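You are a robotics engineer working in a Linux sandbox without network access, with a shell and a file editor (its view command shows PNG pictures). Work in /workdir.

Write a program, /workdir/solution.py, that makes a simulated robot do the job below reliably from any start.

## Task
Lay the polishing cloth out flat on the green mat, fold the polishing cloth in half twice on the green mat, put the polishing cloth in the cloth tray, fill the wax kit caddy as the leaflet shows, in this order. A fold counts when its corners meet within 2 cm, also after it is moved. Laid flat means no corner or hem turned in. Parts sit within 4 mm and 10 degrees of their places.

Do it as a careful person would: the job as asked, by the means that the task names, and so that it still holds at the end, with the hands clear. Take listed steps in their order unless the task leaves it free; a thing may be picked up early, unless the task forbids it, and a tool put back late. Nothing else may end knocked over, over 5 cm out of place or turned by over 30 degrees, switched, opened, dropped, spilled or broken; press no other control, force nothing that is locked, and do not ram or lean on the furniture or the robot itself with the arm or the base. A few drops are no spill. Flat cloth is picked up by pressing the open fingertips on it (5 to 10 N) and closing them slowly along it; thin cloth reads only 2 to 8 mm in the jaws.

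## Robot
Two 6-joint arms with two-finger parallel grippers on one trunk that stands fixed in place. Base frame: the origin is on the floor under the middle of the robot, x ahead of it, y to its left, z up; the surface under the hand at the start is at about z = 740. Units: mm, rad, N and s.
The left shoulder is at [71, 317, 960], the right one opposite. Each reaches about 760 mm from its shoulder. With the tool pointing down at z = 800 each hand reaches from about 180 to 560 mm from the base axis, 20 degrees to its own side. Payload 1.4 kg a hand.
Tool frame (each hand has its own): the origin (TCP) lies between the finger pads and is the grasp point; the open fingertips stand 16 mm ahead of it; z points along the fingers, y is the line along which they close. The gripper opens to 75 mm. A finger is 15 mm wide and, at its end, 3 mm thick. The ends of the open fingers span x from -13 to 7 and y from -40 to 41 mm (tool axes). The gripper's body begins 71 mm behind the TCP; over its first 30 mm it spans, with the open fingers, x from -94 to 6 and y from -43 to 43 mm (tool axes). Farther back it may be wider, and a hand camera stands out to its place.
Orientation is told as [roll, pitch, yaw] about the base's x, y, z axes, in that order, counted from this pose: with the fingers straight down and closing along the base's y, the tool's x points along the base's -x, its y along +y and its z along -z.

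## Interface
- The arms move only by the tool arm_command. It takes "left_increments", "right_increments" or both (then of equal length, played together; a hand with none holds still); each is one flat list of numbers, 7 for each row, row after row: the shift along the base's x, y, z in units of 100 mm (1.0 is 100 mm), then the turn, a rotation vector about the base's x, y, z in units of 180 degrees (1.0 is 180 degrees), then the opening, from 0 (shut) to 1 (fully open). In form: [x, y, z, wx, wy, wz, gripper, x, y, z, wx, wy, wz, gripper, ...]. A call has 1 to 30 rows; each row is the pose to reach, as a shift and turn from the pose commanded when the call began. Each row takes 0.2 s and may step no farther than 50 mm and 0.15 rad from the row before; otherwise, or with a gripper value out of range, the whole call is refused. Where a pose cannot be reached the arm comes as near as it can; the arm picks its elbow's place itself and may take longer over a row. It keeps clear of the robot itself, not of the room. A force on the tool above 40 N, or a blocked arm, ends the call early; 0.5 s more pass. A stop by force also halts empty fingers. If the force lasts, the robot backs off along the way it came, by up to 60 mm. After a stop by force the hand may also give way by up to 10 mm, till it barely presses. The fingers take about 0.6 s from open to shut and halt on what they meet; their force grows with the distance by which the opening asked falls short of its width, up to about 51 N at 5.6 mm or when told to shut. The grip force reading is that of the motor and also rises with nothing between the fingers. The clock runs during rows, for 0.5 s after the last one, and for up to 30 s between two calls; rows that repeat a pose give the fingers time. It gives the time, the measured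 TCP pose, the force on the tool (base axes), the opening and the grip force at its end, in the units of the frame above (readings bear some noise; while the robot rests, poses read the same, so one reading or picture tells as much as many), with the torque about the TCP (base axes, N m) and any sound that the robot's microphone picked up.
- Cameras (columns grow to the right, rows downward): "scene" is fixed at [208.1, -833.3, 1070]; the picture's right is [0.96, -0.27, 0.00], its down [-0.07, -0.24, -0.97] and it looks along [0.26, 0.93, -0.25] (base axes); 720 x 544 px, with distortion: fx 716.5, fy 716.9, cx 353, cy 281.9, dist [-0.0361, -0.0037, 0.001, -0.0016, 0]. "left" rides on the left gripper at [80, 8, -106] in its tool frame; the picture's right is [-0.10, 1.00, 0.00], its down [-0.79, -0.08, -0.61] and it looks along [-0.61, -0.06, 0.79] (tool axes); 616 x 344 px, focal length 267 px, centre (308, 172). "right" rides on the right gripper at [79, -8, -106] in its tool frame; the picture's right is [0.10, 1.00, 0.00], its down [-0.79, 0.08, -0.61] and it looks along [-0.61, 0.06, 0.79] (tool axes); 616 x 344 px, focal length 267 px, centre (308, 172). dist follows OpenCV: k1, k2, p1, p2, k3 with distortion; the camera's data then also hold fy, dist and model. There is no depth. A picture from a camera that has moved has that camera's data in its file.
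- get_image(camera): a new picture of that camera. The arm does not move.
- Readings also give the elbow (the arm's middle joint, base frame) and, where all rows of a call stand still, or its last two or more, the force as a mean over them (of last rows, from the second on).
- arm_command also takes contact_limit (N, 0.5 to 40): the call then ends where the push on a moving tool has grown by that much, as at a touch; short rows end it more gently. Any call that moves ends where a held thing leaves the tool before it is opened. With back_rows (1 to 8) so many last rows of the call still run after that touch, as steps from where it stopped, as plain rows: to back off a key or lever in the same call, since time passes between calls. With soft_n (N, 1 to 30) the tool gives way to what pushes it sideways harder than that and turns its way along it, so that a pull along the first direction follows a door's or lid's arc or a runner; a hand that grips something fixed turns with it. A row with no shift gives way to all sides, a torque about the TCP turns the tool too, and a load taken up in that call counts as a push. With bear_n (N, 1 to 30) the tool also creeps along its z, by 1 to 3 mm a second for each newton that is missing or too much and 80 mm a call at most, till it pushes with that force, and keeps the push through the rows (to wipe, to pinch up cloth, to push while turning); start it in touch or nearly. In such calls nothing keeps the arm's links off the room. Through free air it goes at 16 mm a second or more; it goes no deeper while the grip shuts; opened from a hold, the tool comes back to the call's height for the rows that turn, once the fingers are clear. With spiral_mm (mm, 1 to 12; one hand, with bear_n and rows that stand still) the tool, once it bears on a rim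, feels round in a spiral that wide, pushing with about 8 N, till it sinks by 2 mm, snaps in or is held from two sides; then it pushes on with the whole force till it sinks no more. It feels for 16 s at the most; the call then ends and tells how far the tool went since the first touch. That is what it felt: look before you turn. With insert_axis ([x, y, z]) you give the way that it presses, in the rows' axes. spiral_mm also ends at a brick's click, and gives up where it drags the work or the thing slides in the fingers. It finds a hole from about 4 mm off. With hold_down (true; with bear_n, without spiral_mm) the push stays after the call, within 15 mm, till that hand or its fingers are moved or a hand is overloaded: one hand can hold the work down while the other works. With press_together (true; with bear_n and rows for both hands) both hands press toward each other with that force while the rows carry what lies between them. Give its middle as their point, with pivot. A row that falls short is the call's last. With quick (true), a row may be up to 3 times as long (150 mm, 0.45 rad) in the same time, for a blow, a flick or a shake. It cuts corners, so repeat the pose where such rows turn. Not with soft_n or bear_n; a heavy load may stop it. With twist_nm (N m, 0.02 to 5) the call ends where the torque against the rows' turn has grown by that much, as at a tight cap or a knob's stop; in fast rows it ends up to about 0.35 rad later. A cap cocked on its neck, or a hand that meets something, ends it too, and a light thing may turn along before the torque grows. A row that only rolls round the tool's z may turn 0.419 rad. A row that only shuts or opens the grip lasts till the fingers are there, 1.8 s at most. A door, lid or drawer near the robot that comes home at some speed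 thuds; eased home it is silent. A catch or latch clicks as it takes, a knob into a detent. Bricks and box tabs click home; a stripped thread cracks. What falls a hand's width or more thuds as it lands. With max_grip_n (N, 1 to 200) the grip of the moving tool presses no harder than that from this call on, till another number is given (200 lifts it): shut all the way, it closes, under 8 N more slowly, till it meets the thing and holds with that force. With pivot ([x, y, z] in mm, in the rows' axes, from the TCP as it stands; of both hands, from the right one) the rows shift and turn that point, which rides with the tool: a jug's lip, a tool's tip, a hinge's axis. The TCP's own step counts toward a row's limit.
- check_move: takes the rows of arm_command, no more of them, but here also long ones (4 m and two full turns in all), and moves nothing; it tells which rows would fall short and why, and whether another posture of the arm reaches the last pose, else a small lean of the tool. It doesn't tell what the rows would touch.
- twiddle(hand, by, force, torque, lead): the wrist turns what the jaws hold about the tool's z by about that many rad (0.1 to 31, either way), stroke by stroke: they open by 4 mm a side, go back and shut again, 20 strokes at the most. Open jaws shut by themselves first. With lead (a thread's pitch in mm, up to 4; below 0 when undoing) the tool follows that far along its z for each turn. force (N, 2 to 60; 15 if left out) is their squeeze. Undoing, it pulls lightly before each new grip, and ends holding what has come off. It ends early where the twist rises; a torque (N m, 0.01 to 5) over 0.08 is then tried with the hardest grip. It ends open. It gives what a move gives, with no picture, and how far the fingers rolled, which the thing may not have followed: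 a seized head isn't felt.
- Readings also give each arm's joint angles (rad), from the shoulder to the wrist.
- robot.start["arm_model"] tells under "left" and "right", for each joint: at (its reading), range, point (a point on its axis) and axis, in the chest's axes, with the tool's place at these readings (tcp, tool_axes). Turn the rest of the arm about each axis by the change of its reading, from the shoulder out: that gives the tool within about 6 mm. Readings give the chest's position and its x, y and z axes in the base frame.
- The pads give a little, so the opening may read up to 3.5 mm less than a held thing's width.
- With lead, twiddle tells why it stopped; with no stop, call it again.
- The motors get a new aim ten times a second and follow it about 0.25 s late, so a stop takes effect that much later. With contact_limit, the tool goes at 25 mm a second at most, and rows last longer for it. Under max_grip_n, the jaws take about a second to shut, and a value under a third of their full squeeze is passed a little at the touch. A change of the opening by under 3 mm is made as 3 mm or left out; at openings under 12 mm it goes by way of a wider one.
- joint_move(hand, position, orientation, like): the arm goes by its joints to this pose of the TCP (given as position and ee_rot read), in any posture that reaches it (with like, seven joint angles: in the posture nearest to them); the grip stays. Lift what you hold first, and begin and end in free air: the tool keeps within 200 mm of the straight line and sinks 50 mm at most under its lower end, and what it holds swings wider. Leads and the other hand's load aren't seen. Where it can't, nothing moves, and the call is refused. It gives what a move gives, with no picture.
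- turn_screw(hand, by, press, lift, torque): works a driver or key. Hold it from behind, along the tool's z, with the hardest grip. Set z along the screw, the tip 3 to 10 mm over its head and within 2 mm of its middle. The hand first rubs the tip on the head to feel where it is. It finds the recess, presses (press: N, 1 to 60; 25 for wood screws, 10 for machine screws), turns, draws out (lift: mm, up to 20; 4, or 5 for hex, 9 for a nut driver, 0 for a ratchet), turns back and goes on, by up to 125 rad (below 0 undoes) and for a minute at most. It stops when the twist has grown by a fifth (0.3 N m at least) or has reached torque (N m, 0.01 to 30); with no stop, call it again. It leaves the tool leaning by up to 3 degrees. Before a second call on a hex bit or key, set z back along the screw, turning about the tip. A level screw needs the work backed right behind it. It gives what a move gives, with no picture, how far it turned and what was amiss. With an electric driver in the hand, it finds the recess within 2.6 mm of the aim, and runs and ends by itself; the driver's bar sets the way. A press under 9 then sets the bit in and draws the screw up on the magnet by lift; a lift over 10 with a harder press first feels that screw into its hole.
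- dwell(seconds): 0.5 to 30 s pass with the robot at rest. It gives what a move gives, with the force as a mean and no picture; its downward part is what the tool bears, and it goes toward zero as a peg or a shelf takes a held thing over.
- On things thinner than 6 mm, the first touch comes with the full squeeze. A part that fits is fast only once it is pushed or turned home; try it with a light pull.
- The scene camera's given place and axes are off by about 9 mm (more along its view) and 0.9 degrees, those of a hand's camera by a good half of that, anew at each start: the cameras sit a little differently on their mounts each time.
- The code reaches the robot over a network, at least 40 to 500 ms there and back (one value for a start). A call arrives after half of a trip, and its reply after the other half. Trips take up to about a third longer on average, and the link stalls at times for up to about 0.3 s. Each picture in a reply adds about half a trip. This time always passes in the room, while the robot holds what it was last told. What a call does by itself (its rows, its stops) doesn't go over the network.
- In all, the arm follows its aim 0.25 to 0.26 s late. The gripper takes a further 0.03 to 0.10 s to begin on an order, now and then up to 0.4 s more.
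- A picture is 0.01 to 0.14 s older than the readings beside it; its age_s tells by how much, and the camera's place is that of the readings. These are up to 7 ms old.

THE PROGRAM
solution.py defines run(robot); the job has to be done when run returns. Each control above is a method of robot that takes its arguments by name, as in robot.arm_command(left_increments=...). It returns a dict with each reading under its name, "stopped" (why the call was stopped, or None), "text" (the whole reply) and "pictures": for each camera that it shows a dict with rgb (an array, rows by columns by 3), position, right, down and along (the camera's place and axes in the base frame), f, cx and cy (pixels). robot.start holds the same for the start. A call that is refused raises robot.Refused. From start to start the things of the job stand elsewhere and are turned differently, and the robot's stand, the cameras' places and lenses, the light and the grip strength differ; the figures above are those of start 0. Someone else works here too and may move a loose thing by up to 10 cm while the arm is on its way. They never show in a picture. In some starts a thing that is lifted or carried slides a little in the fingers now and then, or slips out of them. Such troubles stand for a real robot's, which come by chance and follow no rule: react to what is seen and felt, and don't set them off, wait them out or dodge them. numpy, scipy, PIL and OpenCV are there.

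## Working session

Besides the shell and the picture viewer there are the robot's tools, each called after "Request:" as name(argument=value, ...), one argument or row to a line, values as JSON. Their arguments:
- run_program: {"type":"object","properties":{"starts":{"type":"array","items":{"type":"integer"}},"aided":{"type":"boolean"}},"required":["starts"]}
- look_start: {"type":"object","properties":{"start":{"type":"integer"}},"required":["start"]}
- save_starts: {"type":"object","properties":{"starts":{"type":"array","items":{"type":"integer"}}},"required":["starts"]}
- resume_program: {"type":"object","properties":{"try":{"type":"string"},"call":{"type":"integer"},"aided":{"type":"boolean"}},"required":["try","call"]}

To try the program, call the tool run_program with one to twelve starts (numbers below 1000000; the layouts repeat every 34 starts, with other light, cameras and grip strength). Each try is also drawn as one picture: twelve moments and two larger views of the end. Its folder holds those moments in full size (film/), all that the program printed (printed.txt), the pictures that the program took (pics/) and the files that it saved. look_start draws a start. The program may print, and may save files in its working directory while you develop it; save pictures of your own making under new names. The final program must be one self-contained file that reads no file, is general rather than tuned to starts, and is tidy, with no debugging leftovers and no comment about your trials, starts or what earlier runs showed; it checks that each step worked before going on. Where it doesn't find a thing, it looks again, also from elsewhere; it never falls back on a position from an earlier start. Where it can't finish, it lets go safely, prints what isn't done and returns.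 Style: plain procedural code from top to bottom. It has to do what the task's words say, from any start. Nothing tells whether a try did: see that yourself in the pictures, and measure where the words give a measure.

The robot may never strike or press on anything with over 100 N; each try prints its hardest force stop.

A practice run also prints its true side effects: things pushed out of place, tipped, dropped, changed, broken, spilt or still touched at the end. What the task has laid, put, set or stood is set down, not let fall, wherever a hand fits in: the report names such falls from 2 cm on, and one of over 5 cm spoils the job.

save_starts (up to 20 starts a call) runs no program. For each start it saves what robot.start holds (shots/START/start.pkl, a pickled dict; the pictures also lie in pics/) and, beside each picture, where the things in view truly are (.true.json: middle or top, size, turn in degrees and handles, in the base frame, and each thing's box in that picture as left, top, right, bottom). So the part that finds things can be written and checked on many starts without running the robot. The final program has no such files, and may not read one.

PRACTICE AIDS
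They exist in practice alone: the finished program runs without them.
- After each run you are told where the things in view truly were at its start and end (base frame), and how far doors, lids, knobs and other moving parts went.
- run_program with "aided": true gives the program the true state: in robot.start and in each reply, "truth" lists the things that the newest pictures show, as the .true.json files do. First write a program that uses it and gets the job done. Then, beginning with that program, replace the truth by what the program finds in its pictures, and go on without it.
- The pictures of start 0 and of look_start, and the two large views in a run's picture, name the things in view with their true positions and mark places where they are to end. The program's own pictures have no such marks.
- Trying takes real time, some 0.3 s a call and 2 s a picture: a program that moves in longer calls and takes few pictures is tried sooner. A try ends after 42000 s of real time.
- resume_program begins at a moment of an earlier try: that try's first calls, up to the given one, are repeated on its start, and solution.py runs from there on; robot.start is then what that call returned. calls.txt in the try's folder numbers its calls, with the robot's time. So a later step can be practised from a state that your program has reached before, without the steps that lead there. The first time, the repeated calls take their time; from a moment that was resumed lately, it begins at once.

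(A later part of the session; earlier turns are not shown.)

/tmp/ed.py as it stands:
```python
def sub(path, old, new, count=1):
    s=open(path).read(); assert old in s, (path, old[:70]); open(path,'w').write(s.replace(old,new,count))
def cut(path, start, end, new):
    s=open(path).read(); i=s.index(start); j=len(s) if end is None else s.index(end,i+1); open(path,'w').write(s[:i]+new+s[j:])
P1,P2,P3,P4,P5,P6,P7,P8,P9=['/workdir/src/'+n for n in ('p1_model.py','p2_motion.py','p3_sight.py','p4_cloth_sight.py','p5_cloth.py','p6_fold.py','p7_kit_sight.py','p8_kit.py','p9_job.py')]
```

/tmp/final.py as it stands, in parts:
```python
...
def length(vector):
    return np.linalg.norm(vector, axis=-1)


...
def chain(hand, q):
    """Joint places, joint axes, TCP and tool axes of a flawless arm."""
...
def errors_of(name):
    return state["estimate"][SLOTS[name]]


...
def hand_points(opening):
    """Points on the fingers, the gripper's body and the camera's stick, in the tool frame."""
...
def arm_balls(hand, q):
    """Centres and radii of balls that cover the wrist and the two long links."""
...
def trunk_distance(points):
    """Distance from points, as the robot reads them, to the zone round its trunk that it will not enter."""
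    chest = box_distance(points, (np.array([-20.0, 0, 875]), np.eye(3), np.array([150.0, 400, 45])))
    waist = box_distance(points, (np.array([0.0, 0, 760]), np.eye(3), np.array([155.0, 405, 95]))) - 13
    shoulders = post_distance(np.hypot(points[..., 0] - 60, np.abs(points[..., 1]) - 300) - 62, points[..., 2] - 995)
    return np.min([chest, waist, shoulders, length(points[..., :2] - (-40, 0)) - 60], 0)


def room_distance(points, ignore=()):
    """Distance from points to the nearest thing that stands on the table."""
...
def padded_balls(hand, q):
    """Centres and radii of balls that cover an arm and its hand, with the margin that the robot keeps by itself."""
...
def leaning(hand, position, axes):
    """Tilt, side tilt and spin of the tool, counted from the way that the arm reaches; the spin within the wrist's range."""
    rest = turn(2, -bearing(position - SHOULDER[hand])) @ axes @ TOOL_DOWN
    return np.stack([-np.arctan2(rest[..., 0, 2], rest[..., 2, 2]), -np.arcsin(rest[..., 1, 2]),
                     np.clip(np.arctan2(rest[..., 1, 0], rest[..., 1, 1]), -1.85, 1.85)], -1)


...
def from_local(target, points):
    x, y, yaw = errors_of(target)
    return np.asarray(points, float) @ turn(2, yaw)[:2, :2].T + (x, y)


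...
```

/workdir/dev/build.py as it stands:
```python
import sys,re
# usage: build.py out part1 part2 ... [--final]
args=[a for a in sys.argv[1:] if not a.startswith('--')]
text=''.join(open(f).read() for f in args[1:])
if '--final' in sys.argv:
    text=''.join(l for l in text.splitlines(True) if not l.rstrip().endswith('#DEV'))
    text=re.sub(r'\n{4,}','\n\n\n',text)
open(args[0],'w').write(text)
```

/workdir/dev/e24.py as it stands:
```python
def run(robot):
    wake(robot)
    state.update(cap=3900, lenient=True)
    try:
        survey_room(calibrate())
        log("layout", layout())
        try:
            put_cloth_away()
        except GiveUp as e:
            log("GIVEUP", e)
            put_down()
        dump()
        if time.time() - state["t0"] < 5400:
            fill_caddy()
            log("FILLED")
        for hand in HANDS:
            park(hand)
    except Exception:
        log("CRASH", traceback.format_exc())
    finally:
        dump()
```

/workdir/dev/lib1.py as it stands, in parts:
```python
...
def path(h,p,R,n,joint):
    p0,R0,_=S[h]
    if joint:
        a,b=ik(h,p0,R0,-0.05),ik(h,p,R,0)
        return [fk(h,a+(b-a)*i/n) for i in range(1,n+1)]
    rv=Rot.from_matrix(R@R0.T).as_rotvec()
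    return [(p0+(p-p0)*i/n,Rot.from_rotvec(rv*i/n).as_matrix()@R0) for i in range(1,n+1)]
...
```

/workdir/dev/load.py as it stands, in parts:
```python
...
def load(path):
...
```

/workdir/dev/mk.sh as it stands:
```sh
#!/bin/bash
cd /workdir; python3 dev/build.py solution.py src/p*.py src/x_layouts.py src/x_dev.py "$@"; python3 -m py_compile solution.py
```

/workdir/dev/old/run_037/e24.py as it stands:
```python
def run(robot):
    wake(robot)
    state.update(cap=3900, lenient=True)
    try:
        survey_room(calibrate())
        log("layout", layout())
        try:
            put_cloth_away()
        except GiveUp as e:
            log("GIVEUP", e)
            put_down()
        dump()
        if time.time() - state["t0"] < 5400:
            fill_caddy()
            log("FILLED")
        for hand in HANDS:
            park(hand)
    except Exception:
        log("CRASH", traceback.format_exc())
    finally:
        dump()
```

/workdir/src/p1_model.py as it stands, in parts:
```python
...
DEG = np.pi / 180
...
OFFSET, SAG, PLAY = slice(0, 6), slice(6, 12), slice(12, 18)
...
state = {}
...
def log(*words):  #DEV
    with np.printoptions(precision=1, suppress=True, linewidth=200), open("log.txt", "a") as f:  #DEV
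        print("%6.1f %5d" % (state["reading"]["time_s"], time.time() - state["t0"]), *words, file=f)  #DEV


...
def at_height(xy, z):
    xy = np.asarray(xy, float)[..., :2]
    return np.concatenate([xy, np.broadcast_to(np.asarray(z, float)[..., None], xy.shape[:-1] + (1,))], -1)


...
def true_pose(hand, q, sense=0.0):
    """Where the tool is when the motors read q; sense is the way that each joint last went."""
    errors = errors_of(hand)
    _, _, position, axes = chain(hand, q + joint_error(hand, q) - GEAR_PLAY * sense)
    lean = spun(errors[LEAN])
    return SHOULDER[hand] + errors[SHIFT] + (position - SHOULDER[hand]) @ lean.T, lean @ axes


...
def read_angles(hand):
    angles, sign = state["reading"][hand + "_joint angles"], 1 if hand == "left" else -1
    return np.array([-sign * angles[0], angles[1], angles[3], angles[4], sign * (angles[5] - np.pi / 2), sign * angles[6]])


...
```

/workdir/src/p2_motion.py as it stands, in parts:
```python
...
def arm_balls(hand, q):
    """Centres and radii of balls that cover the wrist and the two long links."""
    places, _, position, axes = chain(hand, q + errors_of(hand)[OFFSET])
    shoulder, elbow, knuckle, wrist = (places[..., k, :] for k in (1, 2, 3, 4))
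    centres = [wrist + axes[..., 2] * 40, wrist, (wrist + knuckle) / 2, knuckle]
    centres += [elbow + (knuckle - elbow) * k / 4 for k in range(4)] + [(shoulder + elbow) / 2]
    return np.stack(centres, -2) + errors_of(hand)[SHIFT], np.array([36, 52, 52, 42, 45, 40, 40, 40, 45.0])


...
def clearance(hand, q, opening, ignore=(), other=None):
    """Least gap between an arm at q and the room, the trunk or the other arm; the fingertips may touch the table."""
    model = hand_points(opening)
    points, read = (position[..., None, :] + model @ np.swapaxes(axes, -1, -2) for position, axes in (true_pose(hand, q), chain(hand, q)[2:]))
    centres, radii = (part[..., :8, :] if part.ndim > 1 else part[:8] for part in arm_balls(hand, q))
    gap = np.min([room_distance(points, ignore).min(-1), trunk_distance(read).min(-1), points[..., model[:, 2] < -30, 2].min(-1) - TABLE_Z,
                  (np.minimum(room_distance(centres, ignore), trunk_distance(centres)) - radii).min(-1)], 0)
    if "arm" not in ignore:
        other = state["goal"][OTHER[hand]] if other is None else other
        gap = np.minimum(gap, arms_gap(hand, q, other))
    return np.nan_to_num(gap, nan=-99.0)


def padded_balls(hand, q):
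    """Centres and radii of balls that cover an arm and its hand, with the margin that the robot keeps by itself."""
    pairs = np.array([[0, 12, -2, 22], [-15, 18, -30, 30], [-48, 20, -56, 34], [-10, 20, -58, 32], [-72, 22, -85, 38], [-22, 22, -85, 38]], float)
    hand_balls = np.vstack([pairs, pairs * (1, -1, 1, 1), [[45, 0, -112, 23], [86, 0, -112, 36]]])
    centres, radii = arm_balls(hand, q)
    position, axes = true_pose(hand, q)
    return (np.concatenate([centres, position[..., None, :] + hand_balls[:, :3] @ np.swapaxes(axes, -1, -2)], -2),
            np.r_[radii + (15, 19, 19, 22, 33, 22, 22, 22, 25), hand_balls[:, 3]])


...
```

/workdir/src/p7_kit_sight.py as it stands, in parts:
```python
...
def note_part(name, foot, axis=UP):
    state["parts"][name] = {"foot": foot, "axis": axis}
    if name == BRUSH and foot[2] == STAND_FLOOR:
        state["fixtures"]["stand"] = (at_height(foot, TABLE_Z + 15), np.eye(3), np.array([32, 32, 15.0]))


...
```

```bash
cd /workdir/dev; cat > t33.py <<'EOF'
from load import *
import re
S.log=lambda *a:None
for s,t in ((2,193.9),(11,202.0)):
    name=f'037_start{s}'; d=pickle.load(open(f'/workdir/runs/{name}/views.pkl','rb')); state.clear(); state.update(d); state['load']={}
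    txt=open(f'/workdir/runs/{name}/log.txt').read().split('\n'); state['parts']={}; state['seated']=[]
    for l in txt[:90]:
        m=re.search(r"part ([a-z ]+) \[\((0\.\d+), \[(.*?), (.*?)\], (\d+)",l)
        if m and float(m.group(2))>.45: note_part(m.group(1),at_height(from_local('mat',(float(m.group(3)),float(m.group(4)))),float(m.group(5))))
    for aims,r,opt in d['calls']:
        if abs(r['time_s']-t)<.1:
            state['reading']=r
            for q in (aims['left'],read_angles('left')):
                p,a=true_pose('left',q); pts=p+hand_points(2)@a.T; c,rad=arm_balls('left',q)
                print(s,'q',q/DEG,'tcp',p,'z',a[:,2]*10,'x',a[:,0]*10,'lean',leaning('left',p,a)/DEG); print(' balls',c.round().tolist())
                for n in state['parts']:
                    ig=[k for k in list(state['parts'])+list(state['fixtures']) if k!=n]; g=room_distance(pts,ig)
                    if g.min()<60: print('  ',n,state['parts'][n]['foot'],g.min().round(),hand_points(2)[g.argmin()],(room_distance(c,ig)-rad).round())
            print(r['left_elbow'],r['stopped'])
EOF
python3 t33.py; grep -n "FINGER_PROFILE\|^EXTRA_TILTS" ../src/p1_model.py
```

```text
2 q [12.2 57.  74.5 68.1  1.7 90.8] tcp [435.4 341.4 762.1] z [-3.7 -0.5 -9.3] x [ 2.1 -9.8 -0.3] lean [-22.   -0.5  96.2]
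 balls [[470.0, 391.0, 873.0], [486.0, 393.0, 909.0], [501.0, 396.0, 943.0], [515.0, 399.0, 977.0], [299.0, 353.0, 1099.0], [353.0, 364.0, 1069.0], [407.0, 376.0, 1038.0], [461.0, 387.0, 1008.0], [190.0, 329.0, 1029.0]]
   polish bottle [370.8 407.  740. ] 21.0 [-69.  47. -71.] [ 55.  66.  96. 138. 212. 177. 147. 133. 209.]
   detailing brush [568.8 395.3 744. ] 50.0 [-19. -47. -98.] [ 50.  29.  41.  74. 303. 247. 186. 128. 360.]
2 q [11.6 55.3 74.3 69.5  1.9 91.3] tcp [437.4 338.3 774.9] z [-3.6 -0.4 -9.3] x [ 2.1 -9.8 -0.4] lean [-21.5  -0.2  96.6]
 balls [[472.0, 387.0, 886.0], [488.0, 388.0, 923.0], [502.0, 391.0, 957.0], [516.0, 394.0, 991.0], [296.0, 349.0, 1106.0], [351.0, 360.0, 1077.0], [406.0, 372.0, 1048.0], [461.0, 383.0, 1020.0], [188.0, 327.0, 1033.0]]
   polish bottle [370.8 407.  740. ] 23.0 [-94.  47. -71.] [ 60.  74. 105. 149. 219. 186. 157. 144. 213.]
   detailing brush [568.8 395.3 744. ] 50.0 [-19. -47. -98.] [ 50.  35.  52.  87. 310. 255. 195. 139. 363.]
[292.1, 347.9, 1110.0] stopped in row 19 (left hand): the arm was blocked (forearm on something outside); the commanded pose is now the measured one
11 q [  5.4  33.5 126.7  -6.2  -1.8  89. ] tcp [481.5 281.4 764.6] z [ 4.7 -0.3 -8.8] x [  0.5 -10.    0.6] lean [28.1 -0.5 96.7]
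 balls [[418.0, 329.0, 867.0], [400.0, 330.0, 903.0], [383.0, 329.0, 936.0], [366.0, 327.0, 969.0], [231.0, 315.0, 1181.0], [265.0, 318.0, 1128.0], [299.0, 321.0, 1075.0], [333.0, 324.0, 1022.0], [157.0, 308.0, 1072.0]]
   glass rinse bottle [498.6 360.1 740. ] 2.0 [-69. -47. -71.] [ 40.  53.  86. 130. 376. 318. 256. 193. 356.]
   waxing pad [409.7 367.5 740. ] 4.0 [-94.  47. -71.] [ 42.  59.  93. 138. 379. 322. 261. 200. 327.]
11 q [  5.2  24.7 128.7   7.6  -0.9  89.4] tcp [444.5 279.3 789.9] z [ 3.6 -0.3 -9.3] x [  0.7 -10.    0.5] lean [21.2 -0.3 97.8]
 balls [[395.0, 326.0, 900.0], [381.0, 327.0, 937.0], [368.0, 326.0, 972.0], [356.0, 325.0, 1006.0], [196.0, 311.0, 1201.0], [236.0, 314.0, 1152.0], [276.0, 318.0, 1104.0], [316.0, 322.0, 1055.0], [139.0, 306.0, 1082.0]]
   glass rinse bottle [498.6 360.1 740. ] 35.0 [-69. -47. -71.] [ 73.  88. 121. 165. 413. 355. 292. 230. 376.]
   waxing pad [409.7 367.5 740. ] 37.0 [-66.   14.3 -52. ] [ 74.  95. 131. 177. 412. 356. 296. 236. 346.]
[189.9, 312.0, 1200.0] stopped in row 19 (left hand): the force on the tool passed its limit at 40 N (the readings are from after the stop); the commanded pose is now the measured one
32:EXTRA_TILTS = np.arange(-60, 96, 2.5) * DEG
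36:FINGER_PROFILE = np.array([[16, -6.5, 3], [5, -15, 4.6], [-5, -22.3, 6.5], [-12, -26, 8.2], [-26, -36, 14],
```

```bash
cd /workdir; sed -n 90,97p runs/037_start2/calls.txt; ls runs/037_start2/pics | grep -i scene | grep png | head -20 | tr '\n' ' '; python3 - <<'EOF'
import json,glob
for f in sorted(glob.glob('/workdir/runs/037_start2/pics/*scene*.json'))[:12]:
    d=json.load(open(f)); print(f.split('/')[-1], {k:v for k,v in d.items() if 'time' in k or 'age' in k} if isinstance(d,dict) else [(t['name'],t.get('centre')) for t in d if 'brush' in t['name']])
EOF
```

```text
90 183.4 s arm_command
91 184.7 s arm_command
92 188.8 s arm_command
93 193.9 s arm_command
94 194.0 s get_image
95 205.1 s arm_command
96 206.7 s arm_command
97 211.5 s arm_command
000_scene.png 055_scene.png 079_scene.png 114_scene.png 142_scene.png 193_scene.png 228_scene.png 246_scene.png 268_scene.png 289_scene.png 305_scene.png 342_scene.png 359_scene.png 361_scene.png 475_scene.png 477_scene.png 518_scene.png 529_scene.png 531_scene.png 542_scene.png 000_scene.json {'age_s': 0.047}
055_scene.json {'age_s': 0.024}
079_scene.json {'age_s': 0.042}
114_scene.json {'age_s': 0.036}
142_scene.json {'age_s': 0.039}
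193_scene.json {'age_s': 0.048}
228_scene.json {'age_s': 0.052}
246_scene.json {'age_s': 0.04}
268_scene.json {'age_s': 0.023}
289_scene.json {'age_s': 0.051}
305_scene.json {'age_s': 0.026}
342_scene.json {'age_s': 0.053}
```

```bash
cd /workdir; python3 - <<'EOF'
import cv2,numpy as np,glob
ims=[cv2.imread(f'runs/037_start2/pics/{n}_scene.png') for n in ('079','114','142','193')]
ims=[cv2.resize(i[60:400,150:650],None,fx=1.3,fy=1.3) for i in ims]
cv2.imwrite('view/m.png',np.vstack([np.hstack(ims[:2]),np.hstack(ims[2:])]))
EOF
grep -n get_image runs/037_start2/calls.txt | sed -n 1,200p | awk '$2>150 && $2<300' | head -20 | tr '\n' ';'; ls runs/037_start2/pics | grep png | sed -n 20,45p | tr '\n' ' '
```

```text
74:74 157.6 s get_image;80:80 168.7 s get_image;82:82 170.8 s get_image;83:83 171.2 s get_image;89:89 179.7 s get_image;94:94 194.0 s get_image;99:99 214.2 s get_image;101:101 216.4 s get_image;102:102 216.8 s get_image;112:112 237.2 s get_image;113:113 237.3 s get_image;118:118 251.4 s get_image;123:123 267.5 s get_image;125:125 269.5 s get_image;126:126 269.8 s get_image;132:132 277.9 s get_image;137:137 289.9 s get_image;139:139 291.6 s get_image;140:140 291.9 s get_image;040_left.png 046_left.png 055_scene.png 057_right.png 058_right.png 069_left.png 079_scene.png 081_right.png 083_right.png 084_right.png 091_right.png 098_right.png 100_right.png 101_right.png 108_right.png 114_scene.png 120_left.png 123_left.png 124_left.png 135_left.png 136_right.png 142_scene.png 148_left.png 150_left.png 151_left.png 157_left.png 
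```

View /workdir/view/m.png

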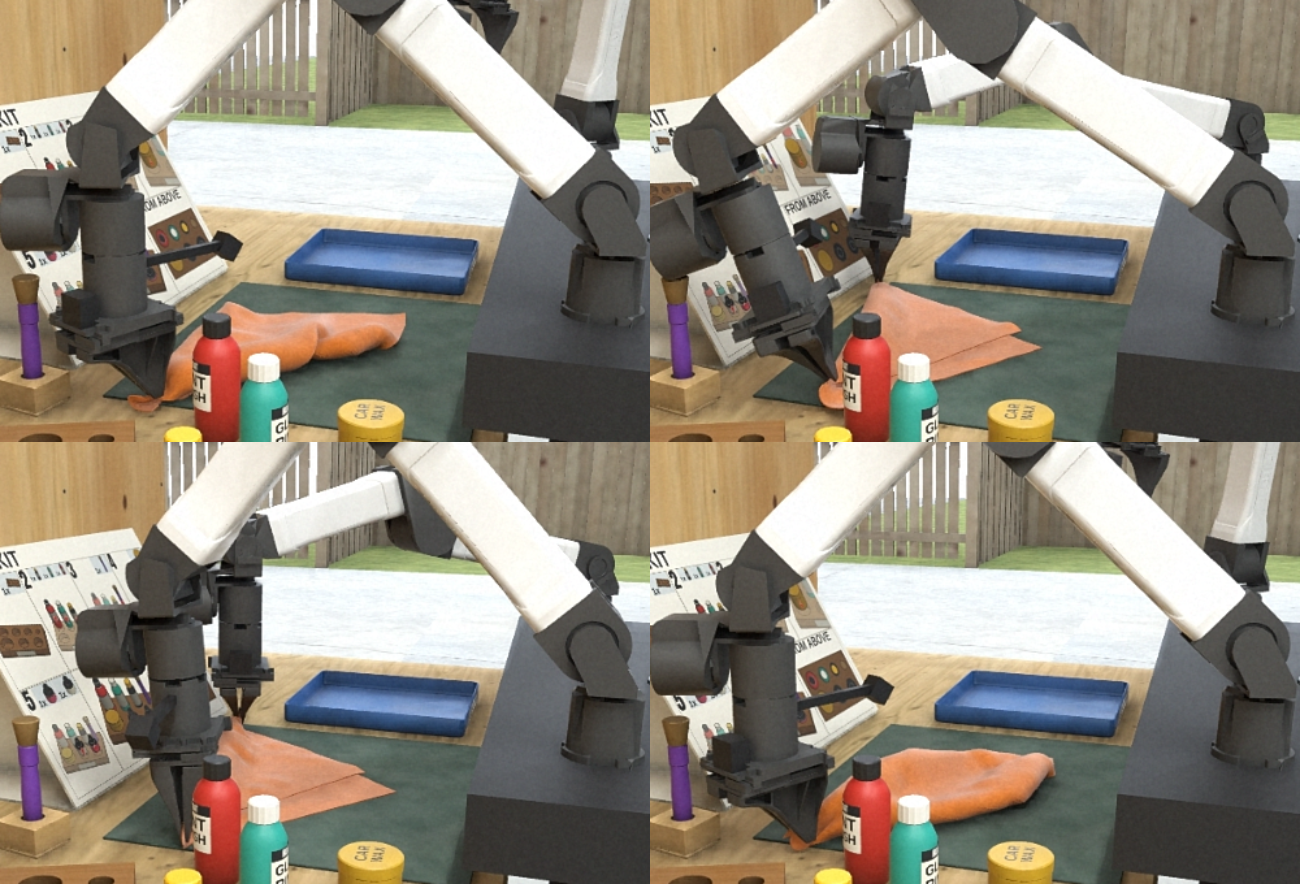

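```bash
cd /workdir; sed -n 1,150p src/p1_model.py | grep -v '^$' | sed -n 10,125p
```

```text
from scipy.optimize import least_squares
from scipy.spatial import cKDTree
from scipy.spatial.transform import Rotation
DEG = np.pi / 180
UP = np.array([0.0, 0.0, 1.0])
HANDS = ("left", "right")
OTHER = {"left": "right", "right": "left"}
# The robot.
SHOULDER = {"left": np.array([60.0, 300.0, 960.0]), "right": np.array([60.0, -300.0, 960.0])}
UPPER_ARM, FOREARM, FOREARM_BEND = 264.0, np.hypot(245, 60), np.arctan2(60, 245)
WRIST_TO_TCP = np.array([44.0, 0.0, 166.3])
TOOL_DOWN = np.diag([-1.0, 1.0, -1.0])
JOINT_LOW = np.array([-2.5, -1.536, 0.035, -1.536, -1.536, -2.059])
JOINT_HIGH = np.array([2.5, 2.059, 3.054, 1.536, 1.536, 2.059])
LINK_MASS = np.array([0.15, 1.47, 0.98, 0.47, 0.4, 0.7])
STIFFNESS = np.array([80.0, 80, 80, 10, 10, 10])
FRICTION_LAG = np.array([0.22, 0.42, 0.55, 0.40, 0.45, 0.40]) * DEG
GEAR_PLAY = np.array([0.15, 0.04, 0.02, 0.02, 0.07, 0.05]) * DEG
EXTRA_TILTS = np.arange(-60, 96, 2.5) * DEG
FULL_OPENING = 75.0
TIP_AHEAD = 16.0
# A finger from its tip on: z in the tool frame, x of its curved back, its thickness.
FINGER_PROFILE = np.array([[16, -6.5, 3], [5, -15, 4.6], [-5, -22.3, 6.5], [-12, -26, 8.2], [-26, -36, 14],
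                           [-40, -49, 20], [-52, -66, 23], [-63, -94, 24]])
# Errors of one arm: joint offsets, sag per N m, play under gravity, shift and lean of its
# foot, shift and turn of its camera. Both arms, the mat and the caddy share one estimate.
OFFSET, SAG, PLAY = slice(0, 6), slice(6, 12), slice(12, 18)
SHIFT, LEAN, CAMERA_SHIFT, CAMERA_TURN = slice(18, 21), slice(21, 24), slice(24, 27), slice(27, 30)
ERROR_MEAN = np.r_[np.zeros(6), np.array([0, .03, .1, .2, 0, 0, 0, 0, 0, .1, .1, .35]) * DEG, np.zeros(12)]
ERROR_SPREAD = np.r_[np.array([.7, 1, 1.5, 2, 2, 2.5, 0, .1, .15, .4, .3, 0, 0, .05, .08, .2, .15, .3]) * DEG,
                     7, 3, 3, .3 * DEG, .6 * DEG, 0, 3.5, 3.5, 3.5, np.full(3, .45 * DEG)]
SLOTS = {"left": slice(0, 30), "right": slice(30, 60), "mat": slice(60, 63), "caddy": slice(63, 66)}
# The things of the job.
TABLE_Z, MAT_Z = 740.0, 743.0
MAT_HALF = np.array([180.0, 210.0])
SHORT, LONG, DIAGONAL = 300.0, 360.0, 469.0
PINCH_PUSH, BRUSH_PUSH, RIDGE_OPENING, WIDE_RIDGE = 8.0, 6.0, 48.0, 56.0
TIP_INSET, FLAP, EDGE = 30.0, 14.0, 11.0
state = {}
class GiveUp(Exception):
    """The job cannot be carried on."""
def log(*words):  #DEV
    with np.printoptions(precision=1, suppress=True, linewidth=200), open("log.txt", "a") as f:  #DEV
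        print("%6.1f %5d" % (state["reading"]["time_s"], time.time() - state["t0"]), *words, file=f)  #DEV
# ---------------------------------------------------------------- geometry
def turn(axis, angle):
    """Rotation matrices about the x (0), y (1) or z (2) axis."""
    angle = np.asarray(angle, float)
    matrix = np.zeros(angle.shape + (3, 3))
    i, j = (axis + 1) % 3, (axis + 2) % 3
    matrix[..., axis, axis] = 1
    matrix[..., i, i] = matrix[..., j, j] = np.cos(angle)
    matrix[..., j, i] = np.sin(angle)
    matrix[..., i, j] = -np.sin(angle)
    return matrix
def spun(vector):
    return Rotation.from_rotvec(vector).as_matrix()
def turn_between(first, second):
    return Rotation.from_matrix(second @ first.T).as_rotvec()
def apply(matrix, vector):
    return np.einsum("...ij,...j->...i", matrix, vector)
def length(vector):
    return np.linalg.norm(vector, axis=-1)
def unit(vector):
    vector = np.asarray(vector, float)
    return vector / (length(vector)[..., None] + 1e-9)
def bearing(vector):
    return np.arctan2(vector[..., 1], vector[..., 0])
def heading(angle):
    return np.stack([np.cos(angle), np.sin(angle)], -1)
def wrapped(angle):
    return (angle + np.pi) % (2 * np.pi) - np.pi
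def across(vector):
    return np.stack([-vector[..., 1], vector[..., 0]], -1)
def at_height(xy, z):
    xy = np.asarray(xy, float)[..., :2]
    return np.concatenate([xy, np.broadcast_to(np.asarray(z, float)[..., None], xy.shape[:-1] + (1,))], -1)
def combinations(*choices):
    """One flat array for each argument, together holding every combination."""
    return [grid.ravel() for grid in np.meshgrid(*choices, indexing="ij")]
def tool_turn(yaw, tilt=0.0, side=0.0, spin=0.0):
    """Tool axes: fingers down and facing yaw, then tilted forward, to the side, and spun."""
    return turn(2, yaw) @ turn(1, -np.asarray(tilt)) @ turn(0, side) @ turn(2, spin) @ TOOL_DOWN
# ---------------------------------------------------------------- arm model
def chain(hand, q):
    """Joint places, joint axes, TCP and tool axes of a flawless arm."""
    frame = turn(2, q[..., 0])
    place = SHOULDER[hand] + np.zeros(q.shape[:-1] + (3,))
    places, axes = [place], [frame[..., 2]]
    steps = (((20, 0, 0), 1, 0), ((0, 0, UPPER_ARM), 1, np.pi / 2), ((245, 0, 60), 1, np.pi / 2),
             ((0, 0, -74), 0, 0), ((0, 0, 0), 2, 0))
    for joint, (link, axis, zero) in enumerate(steps, 1):
        place = place + frame @ np.array(link, float)
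        frame = frame @ turn(axis, q[..., joint] - zero)
        places.append(place)
        axes.append(frame[..., axis])
    frame = frame @ TOOL_DOWN
    return np.stack(places, -2), np.stack(axes, -2), place + frame @ WRIST_TO_TCP, frame
```

```bash
cd /workdir; cat > /tmp/e2.py <<'EOF'
exec(open('/tmp/ed.py').read())
sub(P2,'''    """Centres and radii of balls that cover the wrist and the two long links."""
    places, _, position, axes = chain(hand, q + errors_of(hand)[OFFSET])''','''    """Centres and radii of balls that cover the wrist, the motor that stands out ahead of it, and the two long links."""
    places, hinges, _, axes = chain(hand, q + errors_of(hand)[OFFSET])''')
sub(P2,'centres = [wrist + axes[..., 2] * 40, wrist, (wrist + knuckle) / 2, knuckle]','centres = [wrist + axes[..., 2] * 40, wrist, wrist + hinges[..., 4, :] * 62, (wrist + knuckle) / 2, knuckle]')
sub(P2,'np.array([36, 52, 52, 42, 45, 40, 40, 40, 45.0])','np.array([36, 52, 42, 52, 42, 45, 40, 40, 40, 45.0])')
sub(P2,'''    centres, radii = (part[..., :8, :] if part.ndim > 1 else part[:8] for part in arm_balls(hand, q))
''','''    centres, radii = arm_balls(hand, q)
''')
sub(P2,'(np.minimum(room_distance(centres, ignore), trunk_distance(centres)) - radii).min(-1)], 0)','(np.minimum(room_distance(centres, ignore), trunk_distance(centres)) - radii)[..., :-1].min(-1)], 0)')
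sub(P2,'radii + (15, 19, 19, 22, 33, 22, 22, 22, 25)','radii + (15, 19, 12, 19, 22, 33, 22, 22, 22, 25)')
EOF
python3 /tmp/e2.py; grep -n "arm_balls" src/*.py | cut -c1-160; dev/mk.sh dev/e24.py; cd dev; python3 t33.py | grep "brush"; cat > t34.py <<'EOF'
# arms_gap at the ends of calls, and at the calls which the robot cut short for the other arm
from load import *
for run in sorted(glob.glob('/workdir/runs/037_start*')):
    d=pickle.load(open(run+'/views.pkl','rb')); state.clear(); state.update(d); state['load']={}; out=[]
    for aims,r,opt in d['calls']:
        state['reading']=r; ql,qr=read_angles('left'),read_angles('right')
        (m,mr),(t,tr)=padded_balls('left',ql),padded_balls('right',qr); G=length(m[:,None]-t)-mr[:,None]-tr
        cut=[v for k,v in r.items() if 'out of reach' in k and 'other arm' in str(v)]
        if G.min()<6 or cut: out.append((int(r['time_s']),int(G.min()),tuple(int(i) for i in np.unravel_index(G.argmin(),G.shape)),'CUT'*bool(cut)))
    print(run[-7:],out[:12])
EOF
python3 t34.py
```

```text
src/p2_motion.py:15:def arm_balls(hand, q):
src/p2_motion.py:72:    centres, radii = arm_balls(hand, q)
src/p2_motion.py:85:    centres, radii = arm_balls(hand, q)
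   detailing brush [568.8 395.3 744. ] 50.0 [-19. -47. -98.] [ 50.  29. -20.  41.  74. 303. 247. 186. 128. 360.]
   detailing brush [568.8 395.3 744. ] 50.0 [-19. -47. -98.] [ 50.  35. -10.  52.  87. 310. 255. 195. 139. 363.]
_start1 []
start11 [(102, -12, (9, 2), ''), (110, -12, (9, 2), ''), (111, -26, (9, 2), ''), (160, -12, (9, 2), ''), (402, 5, (1, 2), '')]
start15 [(248, -10, (2, 14), ''), (249, 0, (2, 14), ''), (256, -4, (2, 14), ''), (551, 4, (23, 14), ''), (614, 2, (2, 1), '')]
start18 [(114, -10, (2, 9), ''), (116, -11, (2, 9), ''), (118, -9, (2, 9), ''), (225, 0, (5, 2), ''), (227, -13, (7, 2), ''), (231, -2, (20, 2), ''), (257, -4, (2, 5), ''), (441, -4, (2, 9), ''), (444, -5, (2, 9), ''), (445, -4, (2, 9), ''), (617, -4, (2, 5), '')]
start19 [(564, -8, (5, 2), ''), (627, -2, (1, 2), '')]
_start2 [(629, 1, (2, 6), 'CUT'), (630, 0, (2, 6), '')]
start20 [(119, 4, (2, 5), ''), (121, 4, (2, 5), ''), (123, -6, (2, 5), ''), (167, -14, (2, 5), ''), (301, 3, (2, 5), ''), (303, 3, (2, 5), ''), (304, -7, (2, 5), ''), (465, -2, (6, 2), 'CUT'), (467, -1, (6, 2), 'CUT'), (670, -11, (1, 2), ''), (671, -13, (20, 2), ''), (674, -9, (20, 2), '')]
start22 [(403, -3, (9, 2), ''), (410, -3, (9, 2), ''), (411, -5, (9, 2), ''), (706, -27, (5, 2), ''), (708, -8, (5, 2), ''), (713, -4, (5, 2), ''), (715, -5, (5, 2), ''), (716, -5, (5, 2), '')]
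start26 [(238, -12, (20, 2), ''), (239, -8, (20, 2), ''), (243, -2, (20, 2), ''), (247, -2, (20, 2), ''), (248, -9, (20, 2), ''), (521, 2, (20, 18), '')]
start28 [(261, -12, (1, 2), ''), (263, -8, (20, 2), ''), (265, -2, (20, 2), ''), (269, -1, (20, 2), ''), (271, -7, (20, 2), ''), (288, 0, (2, 7), '')]
start32 [(20, -3, (2, 2), ''), (159, -8, (2, 9), ''), (161, -8, (2, 9), ''), (163, -8, (2, 9), ''), (210, -10, (2, 9), ''), (211, -10, (2, 9), ''), (213, -11, (2, 9), ''), (257, -6, (2, 9), '')]
_start6 [(273, 4, (2, 14), ''), (298, -1, (5, 2), ''), (483, 3, (2, 2), ''), (484, 1, (2, 2), ''), (487, 0, (2, 2), ''), (715, 0, (20, 2), '')]
```

```bash
cd /workdir/dev; cat > t34.py <<'EOF'
# arms_gap at the ends of calls, and at the calls which the robot cut short for the other arm
from load import *
free=None; cuts=[]
for run in sorted(glob.glob('/workdir/runs/0[123]*_start*')):
    try: d=pickle.load(open(run+'/views.pkl','rb'))
    except Exception: continue
    if 'calls' not in d or len(d['estimate'])<63: continue
    state.clear(); state.update(d); state['load']={}
    for c in d['calls']:
        r=c[1]; state['reading']=r; ql,qr=read_angles('left'),read_angles('right')
        (m,mr),(t,tr)=padded_balls('left',ql),padded_balls('right',qr); G=length(m[:,None]-t)-mr[:,None]-tr; G=np.minimum(G,G.T)
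        cut=[v for k,v in r.items() if 'out of reach' in k and 'other arm' in str(v)]
        if cut: cuts.append((os.path.basename(run),int(r['time_s']),G))
        else: free=G if free is None else np.minimum(free,G)
print('free',[(int(i),int(j),int(free[i,j])) for i,j in zip(*np.nonzero(np.triu(free<0)))])
for n,t,G in cuts:
    idx=np.dstack(np.unravel_index(np.argsort(np.where(np.triu(np.ones_like(G))>0,G,999),None)[:4],G.shape))[0]
    print(n,t,[(int(i),int(j),int(G[i,j]),int(free[i,j])) for i,j in idx])
EOF
timeout 550 python3 t34.py
```

```text
free [(0, 23, -9), (1, 2, -38), (1, 3, 0), (1, 6, -4), (1, 7, -13), (1, 8, -2), (1, 9, -19), (1, 20, -4), (1, 21, 0), (1, 23, -2), (2, 2, -31), (2, 3, -43), (2, 4, -31), (2, 5, -27), (2, 6, -30), (2, 7, -53), (2, 8, -46), (2, 9, -29), (2, 14, -10), (2, 20, -13), (2, 23, -36), (3, 3, -2), (3, 4, 0), (3, 5, -9), (3, 6, -12), (3, 7, -17), (3, 8, -10), (3, 9, -26), (3, 20, -5), (4, 5, -13), (4, 6, -2), (4, 7, -3), (4, 8, -2), (4, 9, -13), (4, 14, 0), (4, 20, -5), (12, 23, -9), (14, 20, -3), (14, 23, -39), (18, 23, -1), (20, 23, -11)]
016_start3 454 [(2, 3, -20, -43), (2, 4, -17, -31), (2, 8, -12, -46), (1, 2, -5, -38)]
017_start1 295 [(2, 5, -25, -27), (2, 6, -15, -30), (1, 5, 6, 9), (3, 5, 8, -9)]
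017_start1 307 [(2, 5, -21, -27), (2, 6, -9, -30), (3, 5, 9, -9), (1, 5, 14, 9)]
017_start1 309 [(2, 5, -5, -27), (2, 6, 3, -30), (3, 5, 20, -9), (14, 23, 22, -39)]
017_start12 271 [(2, 5, -41, -27), (2, 6, -32, -30), (1, 5, -9, 9), (3, 5, -8, -9)]
017_start12 281 [(2, 5, -33, -27), (2, 6, -18, -30), (3, 5, -5, -9), (1, 5, 2, 9)]
017_start12 283 [(2, 5, -17, -27), (2, 6, -7, -30), (3, 5, 5, -9), (4, 5, 10, -13)]
017_start2 161 [(2, 2, -30, -31), (1, 2, -22, -38), (2, 3, -18, -43), (20, 20, 2, 2)]
017_start2 417 [(2, 2, -29, -31), (1, 2, -18, -38), (2, 3, -11, -43), (0, 2, 6, 0)]
017_start3 236 [(2, 7, -22, -53), (2, 6, -17, -30), (2, 5, 4, -27), (2, 8, 9, -46)]
017_start3 237 [(2, 7, -23, -53), (2, 6, -19, -30), (2, 5, 2, -27), (1, 6, 8, -4)]
017_start3 238 [(2, 7, -23, -53), (2, 6, -18, -30), (2, 5, 3, -27), (2, 8, 8, -46)]
017_start3 244 [(2, 5, -21, -27), (2, 6, -21, -30), (2, 7, 0, -53), (3, 5, 3, -9)]
017_start3 255 [(2, 5, -21, -27), (2, 6, -18, -30), (3, 5, 4, -9), (2, 7, 5, -53)]
017_start3 423 [(2, 7, -49, -53), (2, 6, -27, -30), (2, 8, -21, -46), (3, 7, -16, -17)]
017_start4 309 [(2, 2, -10, -31), (2, 14, -1, -10), (2, 3, 1, -43), (2, 4, 9, -31)]
017_start4 310 [(2, 2, -15, -31), (2, 3, 2, -43), (1, 2, 7, -38), (2, 14, 7, -10)]
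017_start4 311 [(2, 2, -10, -31), (2, 3, 4, -43), (2, 14, 6, -10), (1, 2, 11, -38)]
017_start4 316 [(2, 2, -17, -31), (1, 2, 4, -38), (2, 3, 5, -43), (1, 1, 23, 2)]
017_start4 321 [(2, 2, -21, -31), (1, 2, 0, -38), (2, 3, 7, -43), (14, 20, 18, -3)]
017_start5 364 [(2, 3, -35, -43), (1, 2, -25, -38), (2, 4, -24, -31), (2, 8, 2, -46)]
017_start5 365 [(2, 3, -36, -43), (2, 4, -25, -31), (1, 2, -25, -38), (2, 8, 1, -46)]
017_start5 365 [(2, 3, -36, -43), (2, 4, -26, -31), (1, 2, -25, -38), (2, 8, 0, -46)]
017_start5 366 [(2, 3, -36, -43), (1, 2, -26, -38), (2, 4, -24, -31), (2, 8, 1, -46)]
017_start5 367 [(2, 3, -35, -43), (1, 2, -28, -38), (2, 4, -20, -31), (2, 8, 2, -46)]
017_start5 368 [(2, 3, -35, -43), (1, 2, -30, -38), (2, 4, -19, -31), (2, 8, 2, -46)]
017_start5 370 [(2, 3, -32, -43), (2, 4, -23, -31), (1, 2, -20, -38), (2, 8, 0, -46)]
017_start6 303 [(2, 2, -28, -31), (1, 2, 5, -38), (2, 3, 11, -43), (14, 20, 17, -3)]
017_start6 350 [(2, 3, -41, -43), (14, 23, -38, -39), (1, 2, -37, -38), (2, 4, -23, -31)]
017_start6 353 [(2, 3, -41, -43), (1, 2, -41, -38), (14, 23, -37, -39), (2, 2, -21, -31)]
017_start9 346 [(2, 3, -39, -43), (2, 4, -28, -31), (1, 2, -28, -38), (2, 8, -15, -46)]
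017_start9 348 [(2, 3, -41, -43), (1, 2, -33, -38), (2, 4, -26, -31), (1, 20, -7, -4)]
018_start9 566 [(2, 5, -5, -27), (2, 6, 0, -30), (2, 7, 21, -53), (3, 5, 26, -9)]
019_start2 583 [(2, 6, -14, -30), (2, 5, -12, -27), (2, 7, 3, -53), (2, 9, 22, -29)]
020_start4 421 [(4, 14, -1, 0), (8, 14, 11, 11), (1, 8, 12, -2), (1, 7, 13, -13)]
020_start9 620 [(2, 8, -29, -46), (2, 7, -18, -53), (3, 20, -6, -5), (4, 20, -5, -5)]
020_start9 621 [(2, 8, -28, -46), (2, 7, -18, -53), (3, 20, -5, -5), (4, 20, -5, -5)]
020_start9 622 [(2, 8, -28, -46), (2, 7, -18, -53), (3, 20, -5, -5), (4, 20, -5, -5)]
020_start9 623 [(2, 8, -28, -46), (2, 7, -18, -53), (3, 20, -5, -5), (4, 20, -5, -5)]
020_start9 624 [(2, 8, -28, -46), (2, 7, -18, -53), (3, 20, -5, -5), (4, 20, -5, -5)]
020_start9 625 [(2, 8, -29, -46), (2, 7, -19, -53), (3, 20, -6, -5), (4, 20, -5, -5)]
020_start9 627 [(2, 8, -29, -46), (2, 7, -19, -53), (3, 20, -6, -5), (4, 20, -5, -5)]
020_start9 628 [(2, 8, -28, -46), (2, 7, -20, -53), (4, 20, -5, -5), (3, 20, -5, -5)]
020_start9 629 [(2, 8, -28, -46), (2, 7, -20, -53), (4, 20, -5, -5), (3, 20, -5, -5)]
020_start9 633 [(2, 8, -37, -46), (2, 7, -17, -53), (2, 4, -15, -31), (3, 20, -12, -5)]
020_start9 634 [(2, 8, -37, -46), (2, 7, -16, -53), (2, 4, -16, -31), (3, 20, -12, -5)]
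020_start9 636 [(2, 8, -37, -46), (2, 7, -16, -53), (2, 4, -16, -31), (3, 20, -12, -5)]
021_start13 297 [(1, 2, -12, -38), (2, 14, -9, -10), (0, 2, 1, 0), (2, 3, 5, -43)]
021_start13 299 [(1, 2, -13, -38), (2, 14, -10, -10), (0, 2, 0, 0), (2, 3, 5, -43)]
021_start13 323 [(1, 2, -3, -38), (2, 14, 1, -10), (0, 2, 12, 0), (2, 3, 12, -43)]
021_start17 496 [(2, 5, -29, -27), (2, 9, -18, -29), (1, 9, -13, -19), (9, 20, -9, 18)]
021_start26 589 [(2, 12, -1, 11), (2, 11, 0, 22), (1, 11, 8, 21), (1, 10, 10, 30)]
021_start8 450 [(4, 14, -4, 0), (4, 12, 0, 23), (3, 12, 3, 28), (4, 15, 4, 35)]
021_start9 358 [(2, 6, -26, -30), (2, 7, -15, -53), (2, 5, -14, -27), (2, 9, -3, -29)]
022_start0 229 [(2, 6, -4, -30), (2, 5, 0, -27), (2, 7, 7, -53), (1, 5, 35, 9)]
022_start0 231 [(2, 6, -5, -30), (2, 5, 0, -27), (2, 7, 6, -53), (1, 5, 34, 9)]
022_start17 240 [(2, 20, -14, -13), (1, 2, -1, -38), (0, 2, 4, 0), (2, 18, 14, 0)]
037_start2 629 [(2, 6, 1, -30), (2, 5, 8, -27), (2, 7, 10, -53), (7, 14, 41, 32)]
037_start20 465 [(2, 6, -2, -30), (2, 7, -1, -53), (2, 5, 11, -27), (2, 8, 29, -46)]
037_start20 467 [(2, 6, -1, -30), (2, 7, -1, -53), (2, 5, 12, -27), (2, 8, 29, -46)]
```

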